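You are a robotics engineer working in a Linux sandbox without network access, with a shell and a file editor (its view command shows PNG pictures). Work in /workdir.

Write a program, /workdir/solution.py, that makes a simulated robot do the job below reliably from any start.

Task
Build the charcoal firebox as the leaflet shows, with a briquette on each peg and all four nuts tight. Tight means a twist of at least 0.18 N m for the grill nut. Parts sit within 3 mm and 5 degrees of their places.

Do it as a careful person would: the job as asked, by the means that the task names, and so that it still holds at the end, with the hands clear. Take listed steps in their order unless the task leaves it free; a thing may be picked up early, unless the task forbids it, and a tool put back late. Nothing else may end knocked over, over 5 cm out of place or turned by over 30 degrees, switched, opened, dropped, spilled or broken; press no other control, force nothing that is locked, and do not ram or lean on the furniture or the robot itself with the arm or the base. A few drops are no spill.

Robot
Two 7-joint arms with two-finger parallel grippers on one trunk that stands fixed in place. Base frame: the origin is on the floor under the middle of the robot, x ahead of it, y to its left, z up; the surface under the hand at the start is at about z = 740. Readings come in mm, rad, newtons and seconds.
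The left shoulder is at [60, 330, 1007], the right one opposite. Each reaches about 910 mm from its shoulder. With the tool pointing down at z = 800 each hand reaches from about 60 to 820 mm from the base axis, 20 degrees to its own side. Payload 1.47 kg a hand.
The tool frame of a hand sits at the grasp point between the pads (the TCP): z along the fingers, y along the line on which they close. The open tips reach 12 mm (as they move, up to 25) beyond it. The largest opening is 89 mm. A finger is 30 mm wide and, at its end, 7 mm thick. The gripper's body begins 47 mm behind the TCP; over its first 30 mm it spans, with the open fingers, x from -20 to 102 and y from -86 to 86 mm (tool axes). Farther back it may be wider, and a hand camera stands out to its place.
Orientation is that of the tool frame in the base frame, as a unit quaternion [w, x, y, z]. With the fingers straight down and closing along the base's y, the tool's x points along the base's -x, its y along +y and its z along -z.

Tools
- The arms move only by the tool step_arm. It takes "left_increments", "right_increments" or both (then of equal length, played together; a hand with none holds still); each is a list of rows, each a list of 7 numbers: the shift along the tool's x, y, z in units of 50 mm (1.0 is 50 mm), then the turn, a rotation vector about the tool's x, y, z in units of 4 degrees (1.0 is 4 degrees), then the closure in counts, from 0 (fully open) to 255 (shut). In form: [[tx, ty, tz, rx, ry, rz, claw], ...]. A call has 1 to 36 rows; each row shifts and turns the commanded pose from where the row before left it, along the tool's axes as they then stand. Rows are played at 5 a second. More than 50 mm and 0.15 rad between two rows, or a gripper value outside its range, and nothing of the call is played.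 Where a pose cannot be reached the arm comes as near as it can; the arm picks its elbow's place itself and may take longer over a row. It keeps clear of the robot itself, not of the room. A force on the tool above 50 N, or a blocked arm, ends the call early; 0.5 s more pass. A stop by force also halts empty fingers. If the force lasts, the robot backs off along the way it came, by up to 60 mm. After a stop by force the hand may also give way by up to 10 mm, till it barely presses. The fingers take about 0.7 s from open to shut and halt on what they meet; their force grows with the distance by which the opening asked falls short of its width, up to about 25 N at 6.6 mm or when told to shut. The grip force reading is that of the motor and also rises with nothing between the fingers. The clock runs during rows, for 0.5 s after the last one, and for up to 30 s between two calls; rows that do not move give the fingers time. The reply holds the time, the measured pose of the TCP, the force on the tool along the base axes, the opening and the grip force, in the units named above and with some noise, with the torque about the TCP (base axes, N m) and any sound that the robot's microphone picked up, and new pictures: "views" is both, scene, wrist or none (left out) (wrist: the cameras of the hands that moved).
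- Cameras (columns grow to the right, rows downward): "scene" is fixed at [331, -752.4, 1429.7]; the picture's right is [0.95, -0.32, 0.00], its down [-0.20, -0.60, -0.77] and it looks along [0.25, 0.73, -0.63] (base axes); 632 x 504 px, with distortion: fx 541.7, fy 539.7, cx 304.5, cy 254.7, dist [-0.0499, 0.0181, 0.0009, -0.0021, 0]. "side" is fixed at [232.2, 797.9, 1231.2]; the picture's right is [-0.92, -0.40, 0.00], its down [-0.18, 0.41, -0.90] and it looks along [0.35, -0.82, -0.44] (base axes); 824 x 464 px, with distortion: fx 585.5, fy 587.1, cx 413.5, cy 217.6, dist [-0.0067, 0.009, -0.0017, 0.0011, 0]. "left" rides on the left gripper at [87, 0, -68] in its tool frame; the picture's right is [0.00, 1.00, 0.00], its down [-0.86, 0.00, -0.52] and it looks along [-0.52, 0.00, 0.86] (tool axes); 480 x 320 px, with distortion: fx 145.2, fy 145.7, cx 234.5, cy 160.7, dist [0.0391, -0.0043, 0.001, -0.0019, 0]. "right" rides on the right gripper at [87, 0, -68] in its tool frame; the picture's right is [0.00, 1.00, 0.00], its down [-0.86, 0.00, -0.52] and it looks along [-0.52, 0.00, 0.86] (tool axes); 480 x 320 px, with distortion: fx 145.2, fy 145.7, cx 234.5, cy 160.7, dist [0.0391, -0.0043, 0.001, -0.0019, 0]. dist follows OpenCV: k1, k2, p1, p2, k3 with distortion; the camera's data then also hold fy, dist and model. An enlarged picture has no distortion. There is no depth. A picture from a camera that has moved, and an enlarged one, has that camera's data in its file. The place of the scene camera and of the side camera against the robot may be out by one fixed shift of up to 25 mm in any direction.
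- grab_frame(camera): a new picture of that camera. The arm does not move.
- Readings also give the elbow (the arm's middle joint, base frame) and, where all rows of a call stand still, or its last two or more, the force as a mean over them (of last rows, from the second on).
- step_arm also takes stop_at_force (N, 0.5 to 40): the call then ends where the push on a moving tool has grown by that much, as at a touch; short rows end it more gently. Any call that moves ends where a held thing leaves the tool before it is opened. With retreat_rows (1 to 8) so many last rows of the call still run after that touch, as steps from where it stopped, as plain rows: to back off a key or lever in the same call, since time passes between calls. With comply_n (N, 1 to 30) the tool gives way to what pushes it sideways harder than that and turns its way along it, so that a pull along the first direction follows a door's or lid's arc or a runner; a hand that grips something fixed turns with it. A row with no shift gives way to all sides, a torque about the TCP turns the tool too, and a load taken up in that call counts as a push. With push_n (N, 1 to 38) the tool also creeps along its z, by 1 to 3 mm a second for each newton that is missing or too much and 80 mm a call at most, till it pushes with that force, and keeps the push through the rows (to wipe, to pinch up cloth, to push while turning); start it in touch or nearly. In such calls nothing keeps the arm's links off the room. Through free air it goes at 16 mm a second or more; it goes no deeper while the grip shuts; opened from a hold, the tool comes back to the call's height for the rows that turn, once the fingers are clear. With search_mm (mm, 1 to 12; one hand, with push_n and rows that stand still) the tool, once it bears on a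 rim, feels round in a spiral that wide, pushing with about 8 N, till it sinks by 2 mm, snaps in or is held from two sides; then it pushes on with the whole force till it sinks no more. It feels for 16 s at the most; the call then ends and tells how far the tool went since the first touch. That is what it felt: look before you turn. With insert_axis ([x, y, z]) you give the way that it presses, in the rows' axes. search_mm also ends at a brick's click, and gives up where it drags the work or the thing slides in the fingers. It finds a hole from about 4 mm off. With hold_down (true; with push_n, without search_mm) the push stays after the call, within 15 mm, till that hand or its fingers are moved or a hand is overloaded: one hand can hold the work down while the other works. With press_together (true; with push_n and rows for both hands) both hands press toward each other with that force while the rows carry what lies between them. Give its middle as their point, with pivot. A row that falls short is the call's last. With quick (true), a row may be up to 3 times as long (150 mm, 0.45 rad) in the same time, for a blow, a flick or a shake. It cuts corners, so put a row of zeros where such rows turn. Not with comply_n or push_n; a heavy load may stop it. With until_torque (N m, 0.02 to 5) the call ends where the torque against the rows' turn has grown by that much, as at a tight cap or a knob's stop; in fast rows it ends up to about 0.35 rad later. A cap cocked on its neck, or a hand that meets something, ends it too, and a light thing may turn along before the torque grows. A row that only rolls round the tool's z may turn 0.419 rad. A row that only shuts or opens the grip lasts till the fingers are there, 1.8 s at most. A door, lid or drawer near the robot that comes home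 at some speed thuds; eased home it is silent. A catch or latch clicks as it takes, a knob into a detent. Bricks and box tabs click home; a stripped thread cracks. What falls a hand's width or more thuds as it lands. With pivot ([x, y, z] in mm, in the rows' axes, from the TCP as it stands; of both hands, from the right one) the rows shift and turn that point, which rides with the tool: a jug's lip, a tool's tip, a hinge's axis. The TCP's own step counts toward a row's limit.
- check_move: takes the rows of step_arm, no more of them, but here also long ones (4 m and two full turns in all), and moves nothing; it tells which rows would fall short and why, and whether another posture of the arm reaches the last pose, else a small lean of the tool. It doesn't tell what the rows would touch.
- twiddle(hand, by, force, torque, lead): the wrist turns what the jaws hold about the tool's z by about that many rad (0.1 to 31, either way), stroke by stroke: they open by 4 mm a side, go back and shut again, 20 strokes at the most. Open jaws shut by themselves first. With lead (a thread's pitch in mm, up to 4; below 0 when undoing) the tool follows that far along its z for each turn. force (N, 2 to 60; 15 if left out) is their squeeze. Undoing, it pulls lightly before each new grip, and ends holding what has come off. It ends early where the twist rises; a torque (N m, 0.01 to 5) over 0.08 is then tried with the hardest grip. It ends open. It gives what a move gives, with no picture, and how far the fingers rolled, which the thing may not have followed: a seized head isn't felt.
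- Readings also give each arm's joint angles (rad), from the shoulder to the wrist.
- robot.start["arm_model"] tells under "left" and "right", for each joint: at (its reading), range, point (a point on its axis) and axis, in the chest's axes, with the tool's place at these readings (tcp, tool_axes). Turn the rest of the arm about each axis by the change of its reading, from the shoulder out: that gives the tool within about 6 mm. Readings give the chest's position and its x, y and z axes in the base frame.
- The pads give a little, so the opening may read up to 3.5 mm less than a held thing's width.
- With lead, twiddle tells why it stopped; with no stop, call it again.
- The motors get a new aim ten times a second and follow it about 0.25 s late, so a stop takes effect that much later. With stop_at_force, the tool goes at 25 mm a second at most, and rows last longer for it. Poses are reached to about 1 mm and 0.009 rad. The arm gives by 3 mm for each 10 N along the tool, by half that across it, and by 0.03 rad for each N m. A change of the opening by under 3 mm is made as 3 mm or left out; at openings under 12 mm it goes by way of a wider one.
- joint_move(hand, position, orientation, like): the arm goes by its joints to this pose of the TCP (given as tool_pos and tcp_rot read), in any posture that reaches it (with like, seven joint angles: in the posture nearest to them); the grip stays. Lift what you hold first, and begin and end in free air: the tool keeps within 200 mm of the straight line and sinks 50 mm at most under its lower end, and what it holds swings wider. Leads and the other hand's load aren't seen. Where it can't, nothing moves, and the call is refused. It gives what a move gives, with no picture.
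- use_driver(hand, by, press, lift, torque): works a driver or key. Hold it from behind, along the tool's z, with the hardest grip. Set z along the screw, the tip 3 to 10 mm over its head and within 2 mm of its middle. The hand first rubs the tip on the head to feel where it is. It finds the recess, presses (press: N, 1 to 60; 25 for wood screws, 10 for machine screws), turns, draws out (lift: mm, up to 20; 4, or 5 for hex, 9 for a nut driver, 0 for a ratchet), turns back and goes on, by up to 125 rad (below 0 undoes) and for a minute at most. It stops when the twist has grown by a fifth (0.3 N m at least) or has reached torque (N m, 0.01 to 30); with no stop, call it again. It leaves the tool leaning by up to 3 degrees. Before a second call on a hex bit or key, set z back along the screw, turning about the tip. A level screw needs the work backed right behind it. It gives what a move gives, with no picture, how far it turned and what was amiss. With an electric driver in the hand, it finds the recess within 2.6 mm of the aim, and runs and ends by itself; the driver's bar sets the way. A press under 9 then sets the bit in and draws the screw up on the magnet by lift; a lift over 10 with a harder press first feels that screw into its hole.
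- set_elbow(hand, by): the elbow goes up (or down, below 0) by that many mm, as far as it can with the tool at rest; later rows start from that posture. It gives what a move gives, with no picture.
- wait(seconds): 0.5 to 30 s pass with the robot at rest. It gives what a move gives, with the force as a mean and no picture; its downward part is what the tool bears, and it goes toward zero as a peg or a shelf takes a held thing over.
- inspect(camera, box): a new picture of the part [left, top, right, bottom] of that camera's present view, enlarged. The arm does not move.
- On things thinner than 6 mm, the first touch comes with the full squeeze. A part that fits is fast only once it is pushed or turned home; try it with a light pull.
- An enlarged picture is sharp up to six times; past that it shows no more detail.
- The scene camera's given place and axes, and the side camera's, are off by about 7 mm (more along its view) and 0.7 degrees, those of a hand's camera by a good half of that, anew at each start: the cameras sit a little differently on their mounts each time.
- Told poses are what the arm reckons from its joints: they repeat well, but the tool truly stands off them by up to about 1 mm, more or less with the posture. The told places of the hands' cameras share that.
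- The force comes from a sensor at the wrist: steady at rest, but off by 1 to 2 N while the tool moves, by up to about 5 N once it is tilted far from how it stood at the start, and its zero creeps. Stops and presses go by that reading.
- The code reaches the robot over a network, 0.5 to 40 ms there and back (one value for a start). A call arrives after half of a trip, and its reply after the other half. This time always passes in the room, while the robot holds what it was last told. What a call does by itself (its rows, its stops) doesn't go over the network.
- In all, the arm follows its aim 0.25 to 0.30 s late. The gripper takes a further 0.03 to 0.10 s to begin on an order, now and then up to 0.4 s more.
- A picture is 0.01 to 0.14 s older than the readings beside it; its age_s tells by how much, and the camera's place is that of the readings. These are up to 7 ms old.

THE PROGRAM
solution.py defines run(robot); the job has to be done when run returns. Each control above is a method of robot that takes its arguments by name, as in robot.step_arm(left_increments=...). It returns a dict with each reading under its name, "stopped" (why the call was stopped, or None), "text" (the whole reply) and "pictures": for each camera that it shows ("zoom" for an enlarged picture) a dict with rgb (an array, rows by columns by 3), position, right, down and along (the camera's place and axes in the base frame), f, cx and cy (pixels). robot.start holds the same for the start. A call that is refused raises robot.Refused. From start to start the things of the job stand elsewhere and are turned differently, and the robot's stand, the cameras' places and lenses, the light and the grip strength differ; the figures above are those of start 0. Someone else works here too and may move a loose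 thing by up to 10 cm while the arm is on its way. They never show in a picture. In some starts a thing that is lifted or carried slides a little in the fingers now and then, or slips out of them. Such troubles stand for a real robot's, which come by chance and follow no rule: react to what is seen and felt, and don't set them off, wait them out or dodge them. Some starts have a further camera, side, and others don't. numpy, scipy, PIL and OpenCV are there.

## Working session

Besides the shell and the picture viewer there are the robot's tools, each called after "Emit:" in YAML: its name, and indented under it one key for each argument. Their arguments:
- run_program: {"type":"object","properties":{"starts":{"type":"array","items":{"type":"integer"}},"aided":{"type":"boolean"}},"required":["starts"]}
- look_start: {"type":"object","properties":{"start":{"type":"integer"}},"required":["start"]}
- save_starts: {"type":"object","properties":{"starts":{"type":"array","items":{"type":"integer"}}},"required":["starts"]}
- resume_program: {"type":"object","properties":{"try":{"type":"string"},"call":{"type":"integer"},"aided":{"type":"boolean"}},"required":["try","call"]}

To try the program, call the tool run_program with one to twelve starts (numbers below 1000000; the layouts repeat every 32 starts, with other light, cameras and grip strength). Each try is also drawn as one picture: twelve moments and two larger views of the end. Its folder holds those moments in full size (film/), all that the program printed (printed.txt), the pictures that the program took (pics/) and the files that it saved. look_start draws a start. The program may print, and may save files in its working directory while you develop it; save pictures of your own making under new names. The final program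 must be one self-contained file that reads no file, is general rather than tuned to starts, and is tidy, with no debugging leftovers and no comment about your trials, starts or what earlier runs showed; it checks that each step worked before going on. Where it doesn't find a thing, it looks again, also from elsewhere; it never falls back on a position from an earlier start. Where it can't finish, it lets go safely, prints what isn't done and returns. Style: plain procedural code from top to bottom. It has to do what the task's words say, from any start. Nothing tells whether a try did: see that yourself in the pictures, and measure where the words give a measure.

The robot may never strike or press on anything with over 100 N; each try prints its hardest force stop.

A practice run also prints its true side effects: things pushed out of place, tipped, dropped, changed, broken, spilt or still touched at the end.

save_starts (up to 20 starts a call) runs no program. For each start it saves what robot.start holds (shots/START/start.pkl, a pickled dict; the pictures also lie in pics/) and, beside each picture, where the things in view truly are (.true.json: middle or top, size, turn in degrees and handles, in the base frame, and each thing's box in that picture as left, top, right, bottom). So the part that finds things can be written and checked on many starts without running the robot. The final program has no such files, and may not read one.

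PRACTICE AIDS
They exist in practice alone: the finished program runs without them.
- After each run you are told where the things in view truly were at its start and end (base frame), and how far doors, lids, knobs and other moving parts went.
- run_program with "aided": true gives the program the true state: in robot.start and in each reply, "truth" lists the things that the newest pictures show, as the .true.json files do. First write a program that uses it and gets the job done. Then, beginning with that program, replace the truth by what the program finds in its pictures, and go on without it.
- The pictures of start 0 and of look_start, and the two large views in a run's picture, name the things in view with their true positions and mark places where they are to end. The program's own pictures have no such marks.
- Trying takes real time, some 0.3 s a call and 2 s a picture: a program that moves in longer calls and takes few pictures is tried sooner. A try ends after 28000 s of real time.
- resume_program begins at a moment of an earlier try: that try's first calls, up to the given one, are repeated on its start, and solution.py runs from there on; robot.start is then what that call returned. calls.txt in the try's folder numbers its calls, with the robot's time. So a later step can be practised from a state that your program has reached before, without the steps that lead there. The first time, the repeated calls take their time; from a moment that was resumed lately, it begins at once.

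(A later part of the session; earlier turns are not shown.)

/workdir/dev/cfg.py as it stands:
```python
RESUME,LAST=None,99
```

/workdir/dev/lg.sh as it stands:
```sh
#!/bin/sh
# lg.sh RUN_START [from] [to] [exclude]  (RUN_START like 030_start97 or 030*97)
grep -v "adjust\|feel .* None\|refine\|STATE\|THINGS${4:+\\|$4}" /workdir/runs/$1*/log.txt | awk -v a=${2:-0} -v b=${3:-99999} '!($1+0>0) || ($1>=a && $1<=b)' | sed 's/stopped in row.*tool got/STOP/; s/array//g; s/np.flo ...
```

```bash
cd /workdir; cp -r src src_045; echo == 142; grep "STEP\| seat briq\|peck\|short\| grip " runs/045_start142/log.txt | awk '/STEP 2 /,/STEP 6 /' | sed 's/  */ /g; s/^ *[0-9]* [0-9.]* //' | tr '\n' '|' | cut -c1-900; echo; echo == 135; grep "PRINT\|STEP 1[0-3]\|plan side\|last look\|refit side" runs/045_start135/log.txt | awk '/STEP 10/,/STEP 13/' | sed 's/  */ /g; s/\[0\.[0-9]*, [0-9., ]*\]//' | cut -c1-130 | head -24; grep -h "last look" runs/04[25]_*/log.txt | awk '{print int($5*20)/20}' | sort -n | uniq -c | tr '\n' ';'
```

```text
== 142
STEP 2 briquette|grip [0.2 0.2 0.8] [ 0.4 -0.1 -0.3] 0.69|grip [ 0.5 -0. -0.5] [ 0.4 -0. -0.9] 0.54|peck [0. 0.] 0.0 -7.3|short -0.8|seat briquette 0.49 0.2 2.0|STEP 3 briquette|grip [-1.3 0.6 -0.6] [0.1 0.5 0.2] 0.59|grip [ 0.2 -0.4 0.2] [-0.1 -0.4 -0.2] 0.61|peck [0. 0.] 0.0 -7.3|short -0.1|seat briquette 0.4 0.5 0.6|STEP 4 briquette|grip [-0.9 0.4 -0. ] [ 0.4 -0.3 0.1] 0.64|grip [-0. 0.4 -0.4] [-0. -0.3 0. ] 0.62|peck [0. 0.] 0.0 -6.8|short -0.0|seat briquette 0.53 1.4 0.3|STEP 5 briquette|grip [-0.4 0.3 0.3] [0.2 0.1 0.1] 0.67|grip [ 0.2 0.2 -0.5] [-0.2 0. 0.1] 0.53|peck [0. 0.] 0.0 -6.5|short 0.0|seat briquette 0.48 0.5 0.7|STEP 6 post|

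== 135
 446 660.5 STEP 10 side panel
 450 666.9 refit side panel  [0.9 0.5 2.6] [726.6 257.4 750.6] tilt 4.9 yaw -89.9
 450 666.9 plan side panel left 4.7 18 [720.2 255.3 828.7] tilt 4.9 yaw 90.1 hearth [592.6 -38. 844.8] tilt 0.1 yaw 103.9
 454 672.3 last look 0.32 [0.3 0.5]
 454 672.3 PRINT Looking again, as the side panel is not under the hand.
 464 685.1 refit side panel  [-0.5 0.5 -0.9] [722.6 255.8 747.2] tilt 1.6 yaw -90.0
 464 685.1 plan side panel left 4.1 18 [720.4 255.8 825.6] tilt 1.6 yaw 90.0 hearth [592.6 -38. 844.8] tilt 0.1 yaw 103.9
 468 690.7 last look 0.5 [1.7 0.2]
 495 733.5 STEP 11 side panel
 499 741.1 refit side panel  [ 2.6 -6.7 -0.4] [776.4 248.5 747.6] tilt 5.6 yaw -90.0
 499 741.1 plan side panel left 5.3 18 [768.7 249.1 825.6] tilt 5.6 yaw 90.0 hearth [ 548.6 -110.8 844.4] tilt 0.0 yaw -166.0
 503 746.3 last look 0.27 [0.6 0.1]
 503 746.3 PRINT Looking again, as the side panel is not under the hand.
 513 759.6 refit side panel  [ 2.8 -4.8 -3.4] [776.9 252.2 744.9] tilt 5.6 yaw -89.5
 513 759.6 plan side panel left 6.1 18 [769.7 249.5 823. ] tilt 5.6 yaw 90.5 hearth [ 548.6 -110.8 844.4] tilt 0.0 yaw -166.0
 517 764.4 last look 0.31 [1. 0.3]
 517 764.4 PRINT Looking again, as the side panel is not under the hand.
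 527 777.6 refit side panel  [ 2.2 -5. -1.2] [776.5 251. 747.1] tilt 5.5 yaw -89.9
 527 777.6 plan side panel left 5.3 18 [769.1 249.9 825.2] tilt 5.5 yaw 90.1 hearth [ 548.6 -110.8 844.4] tilt 0.0 yaw -166.0
 531 782.4 last look 0.3 [0.8 0.1]
 531 782.4 PRINT Looking again, as the side panel is not under the hand.
 541 797.2 refit side panel  [ 2.5 -6.2 -1.2] [776.6 248.7 747. ] tilt 5.6 yaw -90.1
 541 797.2 plan side panel left 5.3 18 [769. 249.9 825.1] tilt 5.6 yaw 89.9 hearth [ 548.6 -110.8 844.4] tilt 0.0 yaw -166.0
 545 802.0 last look 0.3 [1.1 0.1]
      1 0;      1 0.05;      1 0.1;      1 0.2;      1 0.25;      5 0.3;      4 0.35;      3 0.45;     26 0.5;    122 0.55;    172 0.6;    187 0.65;     94 0.7;     30 0.75;      4 0.8;
```

```bash
cd /workdir && for n in $(grep "fell short" runs/045_start140/log.txt | awk 'NR==1||NR==5{print $1}'); do N=16 W=190 dev/lg.sh 045_start140 $((n-28)) $n "there\|near\|room\|feel\|find\|row 1$" | awk '!(/reposture/ && p~/reposture/){print} {p=$0}'; echo; done
```

```text
 128 197.6 build [0.24 0.14] 0.63 [0.68] [-0. -0.2 -0.2] []
 128 197.6 seat grate 0.68 0.5 0.4
 128 197.6 STEP 2 briquette
 132 205.8 refit briquette [0.63, 0.62, 0.63, 0.62, 0.63] [-0.6 -0.4 -0.6] [ 467.4 -331.9 755.9] tilt 90.0 yaw 179.7
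 132 205.8 plan briquette right 49.1 52.0 [ 431.9 -332.2 769.4] tilt 45.0 yaw -180.0 hearth [564.9 28.3 821.8] tilt 45.1 yaw 140.3
 136 210.8 last look 0.64 [0.6 0.2]
 140 216.7 shut 38.0 38
 143 219.9 grip [ 0.1 0.1 -0.2] [-0.3 0.3 0.3] 0.65
 146 225.1 reposture right [-1.63, -0.101, 0.942, 1.977, -3.061, -1.223, 2.421]
 149 228.2 TEXT right hand out of reach, approached as far as the arm can: row 8 (row 8: joint 6, 7 at its end (1 is at the shoulder); short by 18.0 mm and 0.035 rad)
 151 231.4 reposture right [-2.119, -0.311, 1.241, 1.995, -2.834, -1.258, 2.152]
 154 234.3 TEXT right hand out of reach, approached as far as the arm can: row 8 (row 8: joint 6, 7 at its end (1 is at the shoulder); short by 18.0 mm and 0.035 rad)

 581 839.2 build [0.32 0.19] 0.57 [0.65] [-0. 0. 0.1] []
 581 839.2 seat front panel 0.65 0.1 0.2
 581 839.2 STEP 14 slide
 585 855.0 refit slide [0.7, 0.7, 0.7, 0.7, 0.7] [-0.4 -0.4 0.2] [542. 324.3 748.8] tilt 64.7 yaw -73.3
 585 855.0 plan slide left 33.7 78.0 [503.4 312.7 775.4] tilt 29.7 yaw -163.3 slide's stand [600.9 344.7 795.6] tilt 35.0 yaw -179.6
 589 865.3 last look 0.67 [0.6 0. ]
 593 871.1 shut 64.0 64
 596 874.3 grip [-0.4 -0.2 0.4] [0.1 1.1 0. ] 0.71
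 598 878.4 reposture left [-1.922, 0.82, 1.981, 2.063, 2.409, -1.503, -2.866]
 601 880.6 TEXT left hand out of reach, approached as far as the arm can: row 7 (row 7: joint 6, 7 at its end (1 is at the shoulder); short by 41.0 mm and 0.07 rad)
 603 882.5 reposture left [-2.039, 0.611, 1.925, 2.032, 2.564, -1.384, -3.063]
 606 884.6 TEXT left hand out of reach, approached as far as the arm can: row 7 (row 7: joint 6, 7 at its end (1 is at the shoulder); short by 41.0 mm and 0.07 rad)
```

```bash
cd /workdir && ls && wc -l src/*.py && cat dev/build.sh dev/go.sh && grep -n "say(\|show(\|keep(\|fmt(" src/*.py | wc -l
```

```text
dev
pics
runs
shots
solution.py
src
src_030
src_035
src_042
src_045
src_mid
start0
    14 src/00_head.py
    79 src/10_geometry.py
   121 src/20_shapes.py
   164 src/30_parts.py
   172 src/40_arms.py
   136 src/45_paths.py
   289 src/50_vision.py
   311 src/55_finding.py
   248 src/60_grips.py
   248 src/70_handling.py
   288 src/80_building.py
   263 src/85_survey.py
  2333 total
#!/bin/sh
# build.sh [extra dev files...] : src + extras -> solution.py
cd /workdir && cat src/*.py "$@" > solution.py && python -c "
s=open('solution.py').read().rstrip('\n')+'\n'; open('solution.py','w').write(s); compile(s,'solution.py','exec'); print(s.count('\n'),'lines')"
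#!/bin/sh
# go.sh LAST [run call] : build a logged test that stops once LAST parts are in; with run+call it resumes there
cd /workdir; f=None
if [ -n "$2" ]; then d=$(ls -d runs/$2*); f=$(printf "'%s/state_%04d.pkl'" /workdir/$d $3); fi
echo "RESUME,LAST=$f,$1" > dev/cfg.py; dev/build.sh dev/dbg.py dev/cfg.py $EXTRA
38
```

```bash
cd /workdir && cat src/00_head.py src/10_geometry.py src/20_shapes.py src/30_parts.py
```

```text
"""Builds the charcoal firebox in the leaflet's order. Lengths are in mm, angles in degrees.

Every part is found by fitting a model of its edges to pictures of the hand cameras, is measured
again in the fingers just before it goes in, and is looked at once more after it is let go.
"""
import contextlib
import itertools
import math

import cv2
import numpy as np
from scipy.linalg import block_diag
from scipy.spatial.transform import Rotation

# ---------------------------------------------------------------- geometry

UP = np.array([0.0, 0.0, 1.0])


def vec(*v):
    return np.array(v, float)


def unit(v):
    return v / np.linalg.norm(v, axis=-1, keepdims=True)


def turn(rotvec):
    return Rotation.from_rotvec(rotvec).as_matrix()


def rotvec(R):
    return Rotation.from_matrix(R).as_rotvec()


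def rot_x(deg):
    return turn(vec(math.radians(deg), 0, 0))


def rot_y(deg):
    return turn(vec(0, math.radians(deg), 0))


def rot_z(deg):
    return turn(vec(0, 0, math.radians(deg)))


def frame(p=(0, 0, 0), R=None):
    """A pose as a 4 x 4 matrix."""
    T = np.eye(4)
    T[:3, 3] = p
    if R is not None:
        T[:3, :3] = R
    return T


def inverse(T):
    return frame(-T[:3, :3].T @ T[:3, 3], T[:3, :3].T)


def apply(T, points):
    return np.asarray(points, float) @ T[:3, :3].T + T[:3, 3]


def shifted(T, by):
    return frame(T[:3, 3] + by, T[:3, :3])


def heading(v):
    return math.degrees(math.atan2(v[1], v[0]))


def wrap(deg, period=360.0):
    return (deg + period / 2) % period - period / 2


def angle_between(a, b):
    return math.degrees(math.atan2(np.linalg.norm(np.cross(a, b)), a @ b))


def swing(a, b):
    """The shortest rotation vector that takes direction a to direction b."""
    axis = np.cross(a, b)
    size = np.linalg.norm(axis)
    return axis / size * math.atan2(size, a @ b) if size > 1e-9 else np.zeros(3)


def gap(A, B):
    """The distance (mm) and the angle (degrees) between two poses."""
    return (np.linalg.norm(A[:3, 3] - B[:3, 3]),
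            math.degrees(np.linalg.norm(rotvec(A[:3, :3].T @ B[:3, :3]))))


# ---------------------------------------------------------------- shapes
# A shape is a list of edges (ends, the normals of the two faces that meet there, and whether it
# shows only as an outline) and a list of convex solids (planes and corners) that hide edges.

def rect(x0, x1, y0, y1):
    return vec([x0, y0], [x1, y0], [x1, y1], [x0, y1])


def square(half, x=0.0, y=0.0):
    return rect(x - half, x + half, y - half, y + half)


def polygon(radius, sides=16, x=0.0, y=0.0, phase=0.0):
    a = np.radians(phase + np.arange(sides) * 360 / sides)
    return np.c_[x + radius * np.cos(a), y + radius * np.sin(a)]


def loop(outline, z, normal=UP):
    """A closed line on a flat face, such as the mouth of a hole."""
    points = np.c_[outline, np.full(len(outline), z)]
    return [(a, b, normal, normal, False) for a, b in zip(points, np.roll(points, -1, 0))], []


def stroke(a, b, normal):
    """A straight line on a flat face."""
    return [(vec(*a), vec(*b), vec(*normal), vec(*normal), False)], []


def prism(outline, z0, z1, edges="tsb", solid=True):
    """An upright convex prism; edges names those to look for: top, sides, bottom."""
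    n = len(outline)
    low, high = np.c_[outline, np.full(n, z0)], np.c_[outline, np.full(n, z1)]
    out = unit(np.cross(np.roll(low, -1, 0) - low, UP))
    lines = []
    for i in range(n):
        if "t" in edges:
            lines.append((high[i], high[(i + 1) % n], UP, out[i], False))
        if "b" in edges:
            lines.append((low[i], low[(i + 1) % n], -UP, out[i], False))
        if "s" in edges:
            lines.append((low[i], high[i], out[i - 1], out[i], n > 8))
    planes = np.r_[np.c_[out, -np.sum(out * low, 1)], [[0, 0, 1, -z1], [0, 0, -1, z0]]]
    return lines, [(planes, np.r_[low, high])] if solid else []


def placed(shape, T):
    R = T[:3, :3]
    lines = [(apply(T, a), apply(T, b), R @ m, R @ n, smooth) for a, b, m, n, smooth in shape[0]]
    return lines, placed_solids(shape[1], T)


def placed_solids(solids, T):
    back = inverse(T)
    return [(planes @ back, apply(T, corners)) for planes, corners in solids]


def plate(outline, y0, y1, edges="tsb"):
    """A prism whose outline lies in the x-z plane."""
    return placed(prism(outline, -y1, -y0, edges), frame(R=rot_x(90)))


def joined(*shapes):
    return [e for s in shapes for e in s[0]], [b for s in shapes for b in s[1]]


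def fourfold(*shapes):
    return joined(*[placed(joined(*shapes), frame(R=rot_z(a))) for a in (0, 90, 180, 270)])


def twofold(*shapes):
    return joined(*shapes, placed(joined(*shapes), frame(R=rot_z(180))))


def edge_points(lines, spacing):
    """One row for each point along the edges: place, direction, both normals, outline only."""
    rows = []
    for a, b, m, n, smooth in lines:
        count = max(1, round(np.linalg.norm(b - a) / spacing))
        rows += [np.r_[a + (b - a) * (i + 0.5) / count, unit(b - a), m, n, smooth] for i in range(count)]
    return np.array(rows).reshape(-1, 13)


def stacked(solids):
    """All planes of the solids in one array, and where those of each solid begin."""
    return (np.concatenate([planes for planes, _ in solids]),
            np.cumsum([0] + [len(planes) for planes, _ in solids[:-1]]))


def corners_of(solids):
    return np.concatenate([corners for _, corners in solids])


def cloud_of(solids, spacing):
    """Points along all edges of the solids."""
    points = []
    for _, corners in solids:
        low, high = np.split(corners, 2)
        for a, b in zip(np.r_[low, high, low], np.r_[np.roll(low, 1, 0), np.roll(high, 1, 0), high]):
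            points.append(np.linspace(a, b, math.ceil(np.linalg.norm(b - a) / spacing), endpoint=False))
    return np.concatenate(points)


def distances(points, solids):
    """How far each point lies outside the nearest solid (below 0: inside)."""
    planes, starts = stacked(solids)
    return np.maximum.reduceat(points @ planes[:, :3].T + planes[:, 3], starts, 1).min(1)


def hidden(points, eye, solids):
    """Which points lie behind one of the solids, seen from the eye."""
    if not solids or not len(points):
        return np.zeros(len(points), bool)
    planes, starts = stacked(solids)
    start = points @ planes[:, :3].T + planes[:, 3] + 0.15
    slope = planes[:, :3] @ eye + planes[:, 3] + 0.15 - start
    cross = -start / np.where(np.abs(slope) < 1e-9, 1e-9, slope)
    enter = np.maximum.reduceat(np.where(slope < -1e-9, cross, 0), starts, 1).clip(0)
    leave = np.minimum.reduceat(np.where(slope < -1e-9, 1, cross), starts, 1).clip(None, 1)
    return (enter < leave).any(1)


# ---------------------------------------------------------------- the parts
# Each part's own frame has z up as it is built in, its origin under its middle, its front to -y.

TABLE = 740.0
HALF_TURN = [frame(R=rot_z(a)) for a in (0, 180)]
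QUARTER_TURNS = [frame(R=rot_z(a)) for a in (0, 90, 180, 270)]
SIXTH_TURNS = [frame(R=rot_z(a)) @ over for over in (frame(), frame((0, 0, 40), rot_y(180)))
               for a in range(0, 360, 60)]
ANY_TURN = [frame(R=rot_z(a)) for a in range(0, 360, 15)]


def kind(*shapes, colour=None, alike=(frame(),), spacing=2.0):
    lines, solids = joined(*shapes)
    corners = corners_of(solids)
    middle = (corners.min(0) + corners.max(0)) / 2
    return {"edges": edge_points(lines, spacing), "solids": solids, "corners": corners, "middle": middle,
            "cloud": cloud_of(solids, 2 * spacing), "shape": (lines, solids),
            "radius": np.linalg.norm(corners - middle, axis=1).max(), "colour": colour, "alike": alike}


def chamfered(half, height, cut):
    return vec([cut - half, 0], [half - cut, 0], [half, cut], [half, height], [-half, height], [-half, cut])


def round_bar(y):
    return placed(prism(polygon(2.6, 12), -57, 57, "s"), frame((0, y, 2.5), rot_y(90)))


def vents(radius, sides, columns, rows):
    rims = [polygon(radius, sides, x, z) for x in columns for z in rows]
    return placed(joined(*[loop(rim, face, face * UP) for rim in rims for face in (1, -1)]), frame(R=rot_x(90)))


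def rail(side):
    return joined(prism(rect(*sorted((27.8 * side, 36 * side)), -6, -4), 2, 48, "ts"),
                  prism(rect(*sorted((32.7 * side, 36 * side)), -4, -1), 2, 48, "t"))


def pegs(half, edges):
    """The two pairs of pegs that keep a plate upright."""
    return twofold(*[prism(rect(x - 3.5, x + 3.5, 1.45, 8.95), 0, 16, edges) for x in (-half, half)])


SHEET = plate(chamfered(55.5, 88, 1.5), -1, 1)
POST_SLOTS = [frame((105, y, 10)) for y in (-55, 7, 69, 131)]
PANEL_SLOTS = [frame((-45, y, 8)) for y in (-10, 38, 86, 134)]
SLOTS = {"post": ("rack", POST_SLOTS), "front panel": ("rack", PANEL_SLOTS[:1]),
         "side panel": ("rack", PANEL_SLOTS[1:]), "slide": ("slide's stand", HALF_TURN)}
KINDS = {
    "hearth": kind(prism(square(75), 17.5, 26), prism(square(75), 0, 17.5, ""),
                   loop(square(49.6), 26), loop(square(49.6), 30), loop(square(47.3), 30),
                   fourfold(prism(rect(47.3, 49.6, -49.6, 49.6), 26, 30, ""), loop(square(7, 60, 60), 26)),
                   colour="dark", alike=QUARTER_TURNS, spacing=3.0),
    "ash pan": kind(prism(square(45), 0, 16, solid=False), loop(square(43), 16), loop(square(43), 2),
                    prism(square(45), 0, 2, ""), fourfold(prism(rect(43, 45, -45, 45), 0, 16, "")),
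                    colour="light", alike=QUARTER_TURNS, spacing=3.0),
    "grate": kind(prism(square(45), 7, 11), loop(polygon(4.8, 12), 11),
                  fourfold(prism(polygon(4, 10, 25, 25), 11, 37, "s"), prism(square(3, 39, 39), 0, 7, ""),
                           loop(polygon(3.8, 10, 16, 0), 11), loop(polygon(3.8, 10, 30, 0), 11)),
                  colour="dark", alike=QUARTER_TURNS, spacing=2.5),
    "briquette": kind(prism(polygon(19, 6, phase=90), 0, 40), loop(polygon(5.7, 6, phase=90), 40),
                      loop(polygon(5.7, 6, phase=90), 0, -UP), colour="dark", alike=SIXTH_TURNS),
    "post": kind(prism(square(9), 14, 104, "sb"), prism(square(6), 2, 14, "sb"), prism(square(4.6), 0, 2, "b"),
                 prism(polygon(3, 10), 104, 120, "s"), loop(polygon(2, 8), 120),
                 fourfold(loop(rect(3.35, 9, 3.35, 9), 104), stroke((9, 1.5, 14), (9, 1.5, 100), (1, 0, 0)),
                          stroke((9, -1.5, 14), (9, -1.5, 100), (1, 0, 0))),
                 colour="steel", alike=QUARTER_TURNS, spacing=2.5),
    "side panel": kind(SHEET, vents(3.0, 8, range(-36, 37, 12), (24, 36)), colour="light", alike=HALF_TURN, spacing=2.5),
    "front panel": kind(SHEET, rail(-1), rail(1), prism(rect(-36, 36, -6, -1), 2, 6),
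                        vents(4.2, 12, (-18, -6, 6, 18), (18, 30)), colour="red", spacing=2.5),
    "slide": kind(plate(chamfered(32, 50, 2), -1, 1), prism(rect(-7, 7, -17, -1), 36, 50), colour="yellow"),
    "grill": kind(fourfold(prism(polygon(11.2, 16, 60, 60), 0, 4.4, "tb"), loop(polygon(5, 12, 60, 60), 4.4),
                           prism(rect(57.1, 62.9, -49, 49), 0, 4.4, "tb")),
                  *[round_bar(y) for y in (-38, -19, 0, 19, 38)], colour="light", alike=HALF_TURN, spacing=4.0),
    "nut": kind(prism(polygon(12.8, 24), 4, 14), prism(polygon(8.1, 12), 0, 4, "sb"), loop(polygon(3.6, 12), 14),
                loop(polygon(4.2, 12), 0, -UP), colour="steel", alike=ANY_TURN, spacing=1.7),
    "rack": kind(prism(rect(-135, 135, -150, 150), 0, 8, "t"),
                 *[placed(prism(square(14), -2, 14, "t"), slot) for slot in POST_SLOTS],
                 *[placed(pegs(51, "t"), slot) for slot in PANEL_SLOTS], spacing=4.0),
    "slide's stand": kind(pegs(27.5, "tsb"), spacing=1.8),
    "board": kind(prism(rect(-145, 145, -150, 150), 0, 8, "t"),
                  *[prism(rect(x - 5, x + 5, -20, 140), 8, 20, "t") for x in (-88, -22)], spacing=4.0),
}

# Turns after which a part shows nearly, but not quite, as it did.
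REVERSALS = {"post": [frame((0, 0, 118), rot_y(180))], "side panel": [frame((0, 0, 88), rot_y(180))],
             "front panel": [frame((0, 0, 88), rot_y(180)), frame((0, 0, 88), rot_x(180)), frame(R=rot_z(180))]}
MOVABLE = ("ash pan", "grate", "briquette", "slide", "nut")   # the parts that may lie anywhere
THREAD = 6.0   # how far a nut that is set on its stud has to be screwed down
CORNERS = [(60, 60), (-60, 60), (60, -60), (-60, -60)]
STEPS = ([("ash pan", frame((0, 0, 26))), ("grate", frame((0, 0, 35)))]
         + [("briquette", frame((x * 25 / 60, y * 25 / 60, 46))) for x, y in CORNERS]
         + [("post", frame((x, y, 12))) for x, y in CORNERS]
         + [("side panel", frame(R=rot_z(a)) @ frame((0, -60, 26))) for a in (180, 90, 270)]
         + [("front panel", frame((0, -60, 26))), ("slide", frame((0, -62.5, 32))), ("grill", frame((0, 0, 116)))]
         + [("nut", frame((x, y, 120.4 + THREAD))) for x, y in CORNERS])

THINGS = []    # all that is known to stand on the table


def thing(name, pose):
    return {"name": name, "pose": pose, **KINDS[name]}


def centre(part):
    return apply(part["pose"], part["middle"])


def corners(part):
    return apply(part["pose"], part["corners"])


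def named(name):
    return [part for part in THINGS if part["name"] == name]


def hearth():
    return named("hearth")[0]


def built():
    return [part for part in THINGS if "place" in part]


def loose(*names):
    return [part for part in THINGS if part["name"] in names and "place" not in part]


def forget(part):
    THINGS[:] = without(THINGS, part)


def solids_of(parts):
    return [solid for part in parts for solid in placed_solids(part["solids"], part["pose"])]


def without(parts, *left_out):
    return [part for part in parts if not any(part is other for other in left_out)]


def nearest_alike(part, pose):
    """Of the poses in which the part looks as it does at this pose, the one nearest to its own."""
    return min((pose @ S for S in part["alike"]), key=lambda T: gap(T, part["pose"])[1])


def misfit(part, pose):
    """How far (mm, degrees) the part is from sitting at this pose."""
    middle = frame(part["middle"])
    return gap(part["pose"] @ middle, nearest_alike(part, pose) @ middle)


def firebox(left_out=()):
    """The hearth and what is built on it, as one thing."""
    parts = without(built(), *left_out)
    shapes = [hearth()["shape"]] + [placed(part["shape"], part["sits"]) for part in parts]
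    return {"name": "firebox", "pose": hearth()["pose"], "members": [hearth()] + parts, **kind(*shapes, spacing=3.0)}


def follow_hearth():
    """What is built goes where the hearth goes."""
    for part in built():
        part["pose"] = hearth()["pose"] @ part["sits"]
```

```bash
cd /workdir && cat src/40_arms.py src/45_paths.py
```

```text
# ---------------------------------------------------------------- arms

HANDS = ("left", "right")
OTHER = {"left": "right", "right": "left"}
DOWN = np.diag([-1.0, 1.0, -1.0])
WRIST_BACK, WRIST_OFFSET, ARM_LENGTH = 247.0, 76.0, 648.8
FULL_OPENING, EMPTY = 88.8, 0.9
OUT_OF_REACH = "out of reach"

PALM = joined(plate(vec([-39, -160], [39, -160], [25, -47], [-25, -47]), -52, 52, ""),
              prism(rect(-58, -30, -16, 16), -121, -81, ""), prism(polygon(50, 8), -300, -160, ""),
              plate(vec([30, -126], [42, -126], [113, -86], [100, -64], [72, -77]), -16, 16, ""))

LINK = {}      # the robot and its shoulders
READING = {}   # the newest readings
CLAW = {}      # the closure last asked of each hand
HELD = {}      # the part in each hand; its "grip" is its pose in the tool's frame


class Trouble(Exception):
    """A step did not go as it should."""


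class Lost(Trouble):
    """A part is not where it was taken to be; raised with what happened and with the part."""


def command(name, **arguments):
    try:
        reply = getattr(LINK["robot"], name)(**arguments)
    except LINK["robot"].Refused as refusal:
        raise Trouble(f"a call was refused: {refusal}") from None
    READING.update({key: value for key, value in reply.items() if key != "pictures"})
    for hand, part in HELD.items():
        part["pose"] = tool(hand) @ part["grip"]
    return reply


def tool(hand):
    w, x, y, z = READING[hand + "_tcp_rot"]
    return frame(READING[hand + "_tool_pos"], Rotation.from_quat([x, y, z, w]).as_matrix())


def opening(hand):
    return READING[hand + "_gripper_width"]


def joints(hand):
    return READING[hand + "_joint angles"]


def force(hand):
    return vec(*READING[hand + "_wrist_force"])


def check_load(hand):
    if hand in HELD and opening(hand) < max(HELD[hand]["width"] - 7, EMPTY):
        command("wait", seconds=1.0)
        name = HELD[hand]["name"]
        if opening(hand) < EMPTY:
            raise Lost(f"the {name} slipped out of the fingers", HELD.pop(hand))
        HELD[hand]["width"] = opening(hand)
        raise Trouble(f"the {name} has turned in the fingers")


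def downward(yaw):
    """The tool pointing down; at yaw 0 its camera is on the robot's side."""
    return rot_z(yaw) @ DOWN


def tip_reach(width):
    """How far the fingertips stand beyond the TCP at this opening."""
    return math.sqrt(55 ** 2 - (width / 2 - 9) ** 2) - 30


def gripper(width):
    """The hand at this opening as solids in the tool's frame, the four of the fingers first."""
    half, tip = width / 2, tip_reach(width)
    knuckle = 50 + 0.8 * half
    pad = plate(vec([-16, tip - 38], [16, tip - 38], [16, tip - 2], [14, tip], [-14, tip], [-16, tip - 2]),
                half, half + 7, "")
    link = vec([half, tip - 38], [0.6 * half, -55], [0.6 * half, -82], [knuckle, -82],
               [knuckle, tip - 56 - 0.4 * half], [half + 16, tip - 39])
    return joined(twofold(pad, prism(rect(-9, 9, half + 1, half + 13), tip - 45, tip - 10, "")),
                  twofold(placed(plate(link, -15, 15, ""), frame(R=rot_z(90)))), PALM)[1]


def screen(width):
    """What of the hand may hide things in a picture, with a little to spare."""
    return [(planes - (0, 0, 0, 0.6), corners) for planes, corners in gripper(width)[:-1]]


def wrist(hand, T):
    return T[:3, 3] - WRIST_BACK * T[:3, 2] - LINK[hand]


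def spare_reach(hand, T):
    """How much farther the arm could stretch at this pose."""
    w = wrist(hand, T)
    along = w @ T[:3, 2]
    return ARM_LENGTH - math.hypot(along, math.sqrt(max(w @ w - along ** 2, 0)) - WRIST_OFFSET)


def within_reach(hand, T, spare=4.0):
    """The pose, drawn toward the shoulder as far as the arm needs."""
    for _ in range(4):
        short = spare - spare_reach(hand, T)
        if short > 0:
            T = shifted(T, -short * unit(wrist(hand, T) * [1, 1, 0]))
    return T


def lean_and_roll(hand, T):
    """The tool's lean from the vertical, and the last joint's angle counted from its stop."""
    lean = swing(-UP, T[:3, 2])
    yaw = heading((turn(-lean) @ T[:3, :3] @ DOWN)[:, 0])
    return lean, (yaw - heading(wrist(hand, T))) % 360


def can_reach(hand, T, spare=6.0):
    return spare_reach(hand, T) >= spare and 25 < lean_and_roll(hand, T)[1] < 335


def line(hand, A, B, step=45.0):
    """Poses along a straight line, turning the way that keeps the last joint off its stop."""
    (lean_a, roll_a), (lean_b, roll_b) = lean_and_roll(hand, A), lean_and_roll(hand, B)
    if gap(tool(hand), A)[1] < 5:
        joint = 180 + math.degrees(joints(hand)[6]) * (1 if hand == "left" else -1)
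        roll_a = joint + wrap(roll_a - joint)
    yaw_a, yaw_b = roll_a + heading(wrist(hand, A)), roll_b + heading(wrist(hand, B))
    if gap(A, B)[1] < 15:
        yaw_b = yaw_a + wrap(yaw_b - yaw_a)
    angle = math.hypot(yaw_b - yaw_a, math.degrees(np.linalg.norm(lean_b - lean_a)))
    count = max(1, math.ceil(gap(A, B)[0] / step), math.ceil(angle / 7.8))
    return [within_reach(hand, frame(A[:3, 3] + s * (B[:3, 3] - A[:3, 3]),
                                     turn(lean_a + s * (lean_b - lean_a))
                                     @ downward(yaw_a + s * (yaw_b - yaw_a))), 2.0)
            for s in np.arange(1, count + 1) / count]


def rows_along(start, poses, claw):
    rows = []
    for T in poses:
        distance, angle = gap(start, T)
        parts = max(1, math.ceil(distance / 49), math.ceil(angle / 8.5))
        shift, twist = (T[:3, 3] - start[:3, 3]) / parts, rotvec(start[:3, :3].T @ T[:3, :3]) / parts
        for k in range(parts):
            R = start[:3, :3] @ turn(k * twist)
            rows.append([*map(float, R.T @ shift / 50), *map(float, np.degrees(twist) / 4), claw])
        start = T
    return rows


def still(hand, count=1):
    return [[0.0] * 6 + [CLAW[hand]] for _ in range(count)]


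def play(paths, **options):
    """Takes one hand or both through lists of poses; returns why that was stopped, or None."""
    rows = {hand: rows_along(tool(hand), poses, CLAW[hand]) for hand, poses in paths.items()}
    length = max(len(r) for r in rows.values())
    rows = {hand: r + still(hand, length - len(r)) for hand, r in rows.items()}
    for first in range(0, length, 36):
        reply = command("step_arm", **{h + "_increments": r[first:first + 36] for h, r in rows.items()},
                        **options)
        for hand in HANDS:
            check_load(hand)
        if reply["stopped"] or OUT_OF_REACH in reply["text"]:
            return reply["stopped"] or OUT_OF_REACH
    return None


# ---------------------------------------------------------------- free paths

AMPLE = 30.0
ELBOW_UP = [0.0, -0.7, 0.0, 2.5, 0.0, 1.35, 0.0]        # the joints of a parked arm, roughly
WRIST_STRAIGHT = [0.0, -0.7, 0.0, 2.5, 0.0, 0.3, 0.0]   # those of an arm that points ahead


def surroundings(parts):
    """The parts, made ready for clearance()."""
    return [(centre(part), part["radius"], apply(part["pose"], part["cloud"]), solids_of([part])) for part in parts]


def clearance(T, moving, around):
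    """The least gap between the solids that ride with pose T and the table or the things around."""
    corners, back = apply(T, corners_of(moving)), inverse(T)
    low, high = corners.min(0) - AMPLE, corners.max(0) + AMPLE
    least = min(AMPLE, corners[:, 2].min() - TABLE)
    for middle, radius, cloud, solids in around:
        if np.linalg.norm(middle - middle.clip(low, high)) < radius:
            cloud = cloud[((cloud > low) & (cloud < high)).all(1)]
            least = min(least, distances(corners, solids).min(), distances(apply(back, cloud), moving).min(initial=AMPLE))
    return least


def hand_as_thing(T, width, spare=0.0):
    solids = [(planes - (0, 0, 0, spare), corners) for planes, corners in gripper(width)]
    return {"name": "hand", "pose": T, **kind(([], solids), spacing=8.0)}


def obstacles(hand):
    """All that this hand has to keep clear of on its way, the other arm last."""
    other = OTHER[hand]
    begin = LINK[other] + wrist(other, tool(other))
    along = READING[other + "_elbow"] - begin
    forearm = {"name": "hand", "pose": frame(begin, turn(swing(UP, along))),
               **kind(prism(polygon(80, 8), -60, np.linalg.norm(along), ""), spacing=12.0)}
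    return without(THINGS, HELD.get(hand)) + [hand_as_thing(tool(other), opening(other), 15.0), forearm]


def riding(hand):
    """The hand and what it holds, as solids in the tool's frame."""
    load = placed_solids(HELD[hand]["solids"], HELD[hand]["grip"]) if hand in HELD else []
    return gripper(opening(hand)) + load


def route(hand, goal):
    """Poses from here to the goal that touch nothing, straight or over the top; None if there are none."""
    start, moving, around = tool(hand), riding(hand), surroundings(obstacles(hand))
    if clearance(goal, moving, around[-2:]) < min(20.0, clearance(goal, moving, [])):
        return None
    scant = min(15.0, clearance(start, moving, around) - 1, clearance(goal, moving, around) - 1)
    for room, height in itertools.product((AMPLE - 1, 15.0, scant), (0, 830, 870, 910, 950, 990, 1030, 1080)):
        up, over = [within_reach(hand, shifted(T, UP * max(0, height - T[2, 3]))) for T in (start, goal)]
        legs = [(A, B, least) for A, B, least in ((start, up, scant), (up, over, room), (over, goal, scant))
                if max(gap(A, B)) > 0.01]
        if all(clearance(T, moving, around) >= least for A, B, least in legs for T in [A] + line(hand, A, B, 20.0)):
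            return [T for A, B, _ in legs for T in line(hand, A, B)] + [goal]
    return None


def parking(hand):
    return frame((310, 510 if hand == "left" else -510, 1010), downward(180))


def by_joints(hand, T, like):
    with contextlib.suppress(Trouble):
        command("joint_move", hand=hand, position=T[:3, 3].tolist(), like=like,
                orientation=np.roll(Rotation.from_matrix(T[:3, :3]).as_quat(), 1).tolist())
    say("reposture", hand, joints(hand))


def mend_posture(hand, afresh):
    """Keeps the elbow up and the wrist bent downward, where no joint is near its end."""
    if abs(joints(hand)[2]) > 0.7 and joints(hand)[5] > 0.4:
        command("set_elbow", hand=hand, by=300.0)
        say("elbow", hand, joints(hand))
    if afresh or abs(joints(hand)[2]) > 1.3 or abs(joints(hand)[4]) > 1.7:
        play({hand: route(hand, parking(hand)) or [tool(hand)]})
        if tool(hand)[2, 3] > parking(hand)[2, 3] - 50:
            by_joints(hand, parking(hand), ELBOW_UP)
            if joints(hand)[5] < 0:
                by_joints(hand, frame(LINK[hand] + (454, 0, 196), rot_y(-60) @ downward(180)), WRIST_STRAIGHT)
                by_joints(hand, parking(hand), ELBOW_UP)


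def travel(goals, exactly=True):
    """Takes one hand or both to their goals through free air."""
    for afresh in (False, True):
        for hand in goals:
            mend_posture(hand, afresh)
        paths = {hand: route(hand, goal) for hand, goal in goals.items()}
        for aside in sorted(HANDS, key=lambda hand: paths.get(hand, ()) is None):
            if None in paths.values():
                play({aside: route(aside, parking(aside)) or [tool(aside)]})
                paths = {hand: route(hand, goal) for hand, goal in goals.items()}
        if None in paths.values():
            raise Trouble("a hand has no free way")
        stopped = play(paths)
        if stopped != OUT_OF_REACH:
            break
    if stopped not in (None, OUT_OF_REACH):
        raise Trouble(f"a hand was stopped on its way ({stopped})")
    for hand, goal in goals.items():
        if max(gap(tool(hand), goal)) > 3:
            say("off goal", hand, fmt(goal @ frame(R=DOWN)), fmt(tool(hand) @ frame(R=DOWN)), joints(hand))
        if exactly and max(gap(tool(hand), goal)) > 8:
            raise Trouble(f"the {hand} hand fell short of its goal")


def direction(azimuth, slant):
    return rot_z(azimuth) @ rot_y(slant) @ UP


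def viewpoint(hand, target, wanted, distance, facing=None, avoid=(), seen_through=()):
    """A free pose from which the hand's camera sees the target from near the wanted direction, or None."""
    sight = rot_y(-16) @ UP
    facing = tool(hand) if facing is None else facing
    moving, around = riding(hand), surroundings(obstacles(hand) + list(avoid))
    blockers = solids_of([p for p in without(THINGS, *seen_through) if np.linalg.norm(centre(p) - target) > p["radius"]])
    blockers += placed_solids(gripper(opening(OTHER[hand])), tool(OTHER[hand]))
    ways = [wanted] + [direction(a, s) for s in (15, 30, 45, 58) for a in range(0, 360, 20)]
    choices = []
    for way, yaw, farther in itertools.product(ways, range(0, 360, 30), (1, 1.3)):
        R = turn(swing(downward(yaw) @ sight, -way)) @ downward(yaw)
        T = frame(target + way * distance * farther - R @ CAMERA[:3, 3], R)
        lean = angle_between(R[:, 2], -UP)
        if lean < 50:
            choices.append((angle_between(way, wanted) + 0.15 * gap(T, facing)[1] + 0.2 * lean + 30 * farther, T))
    for _, T in sorted(choices, key=lambda choice: choice[0]):
        if can_reach(hand, T, 15) and np.hypot(*wrist(hand, T)[:2]) > 200 \
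                and not hidden(target[None], apply(T, CAMERA[:3, 3]), blockers)[0] \
                and clearance(T, moving, around) >= 25 and route(hand, T):
            return T
    return None
```

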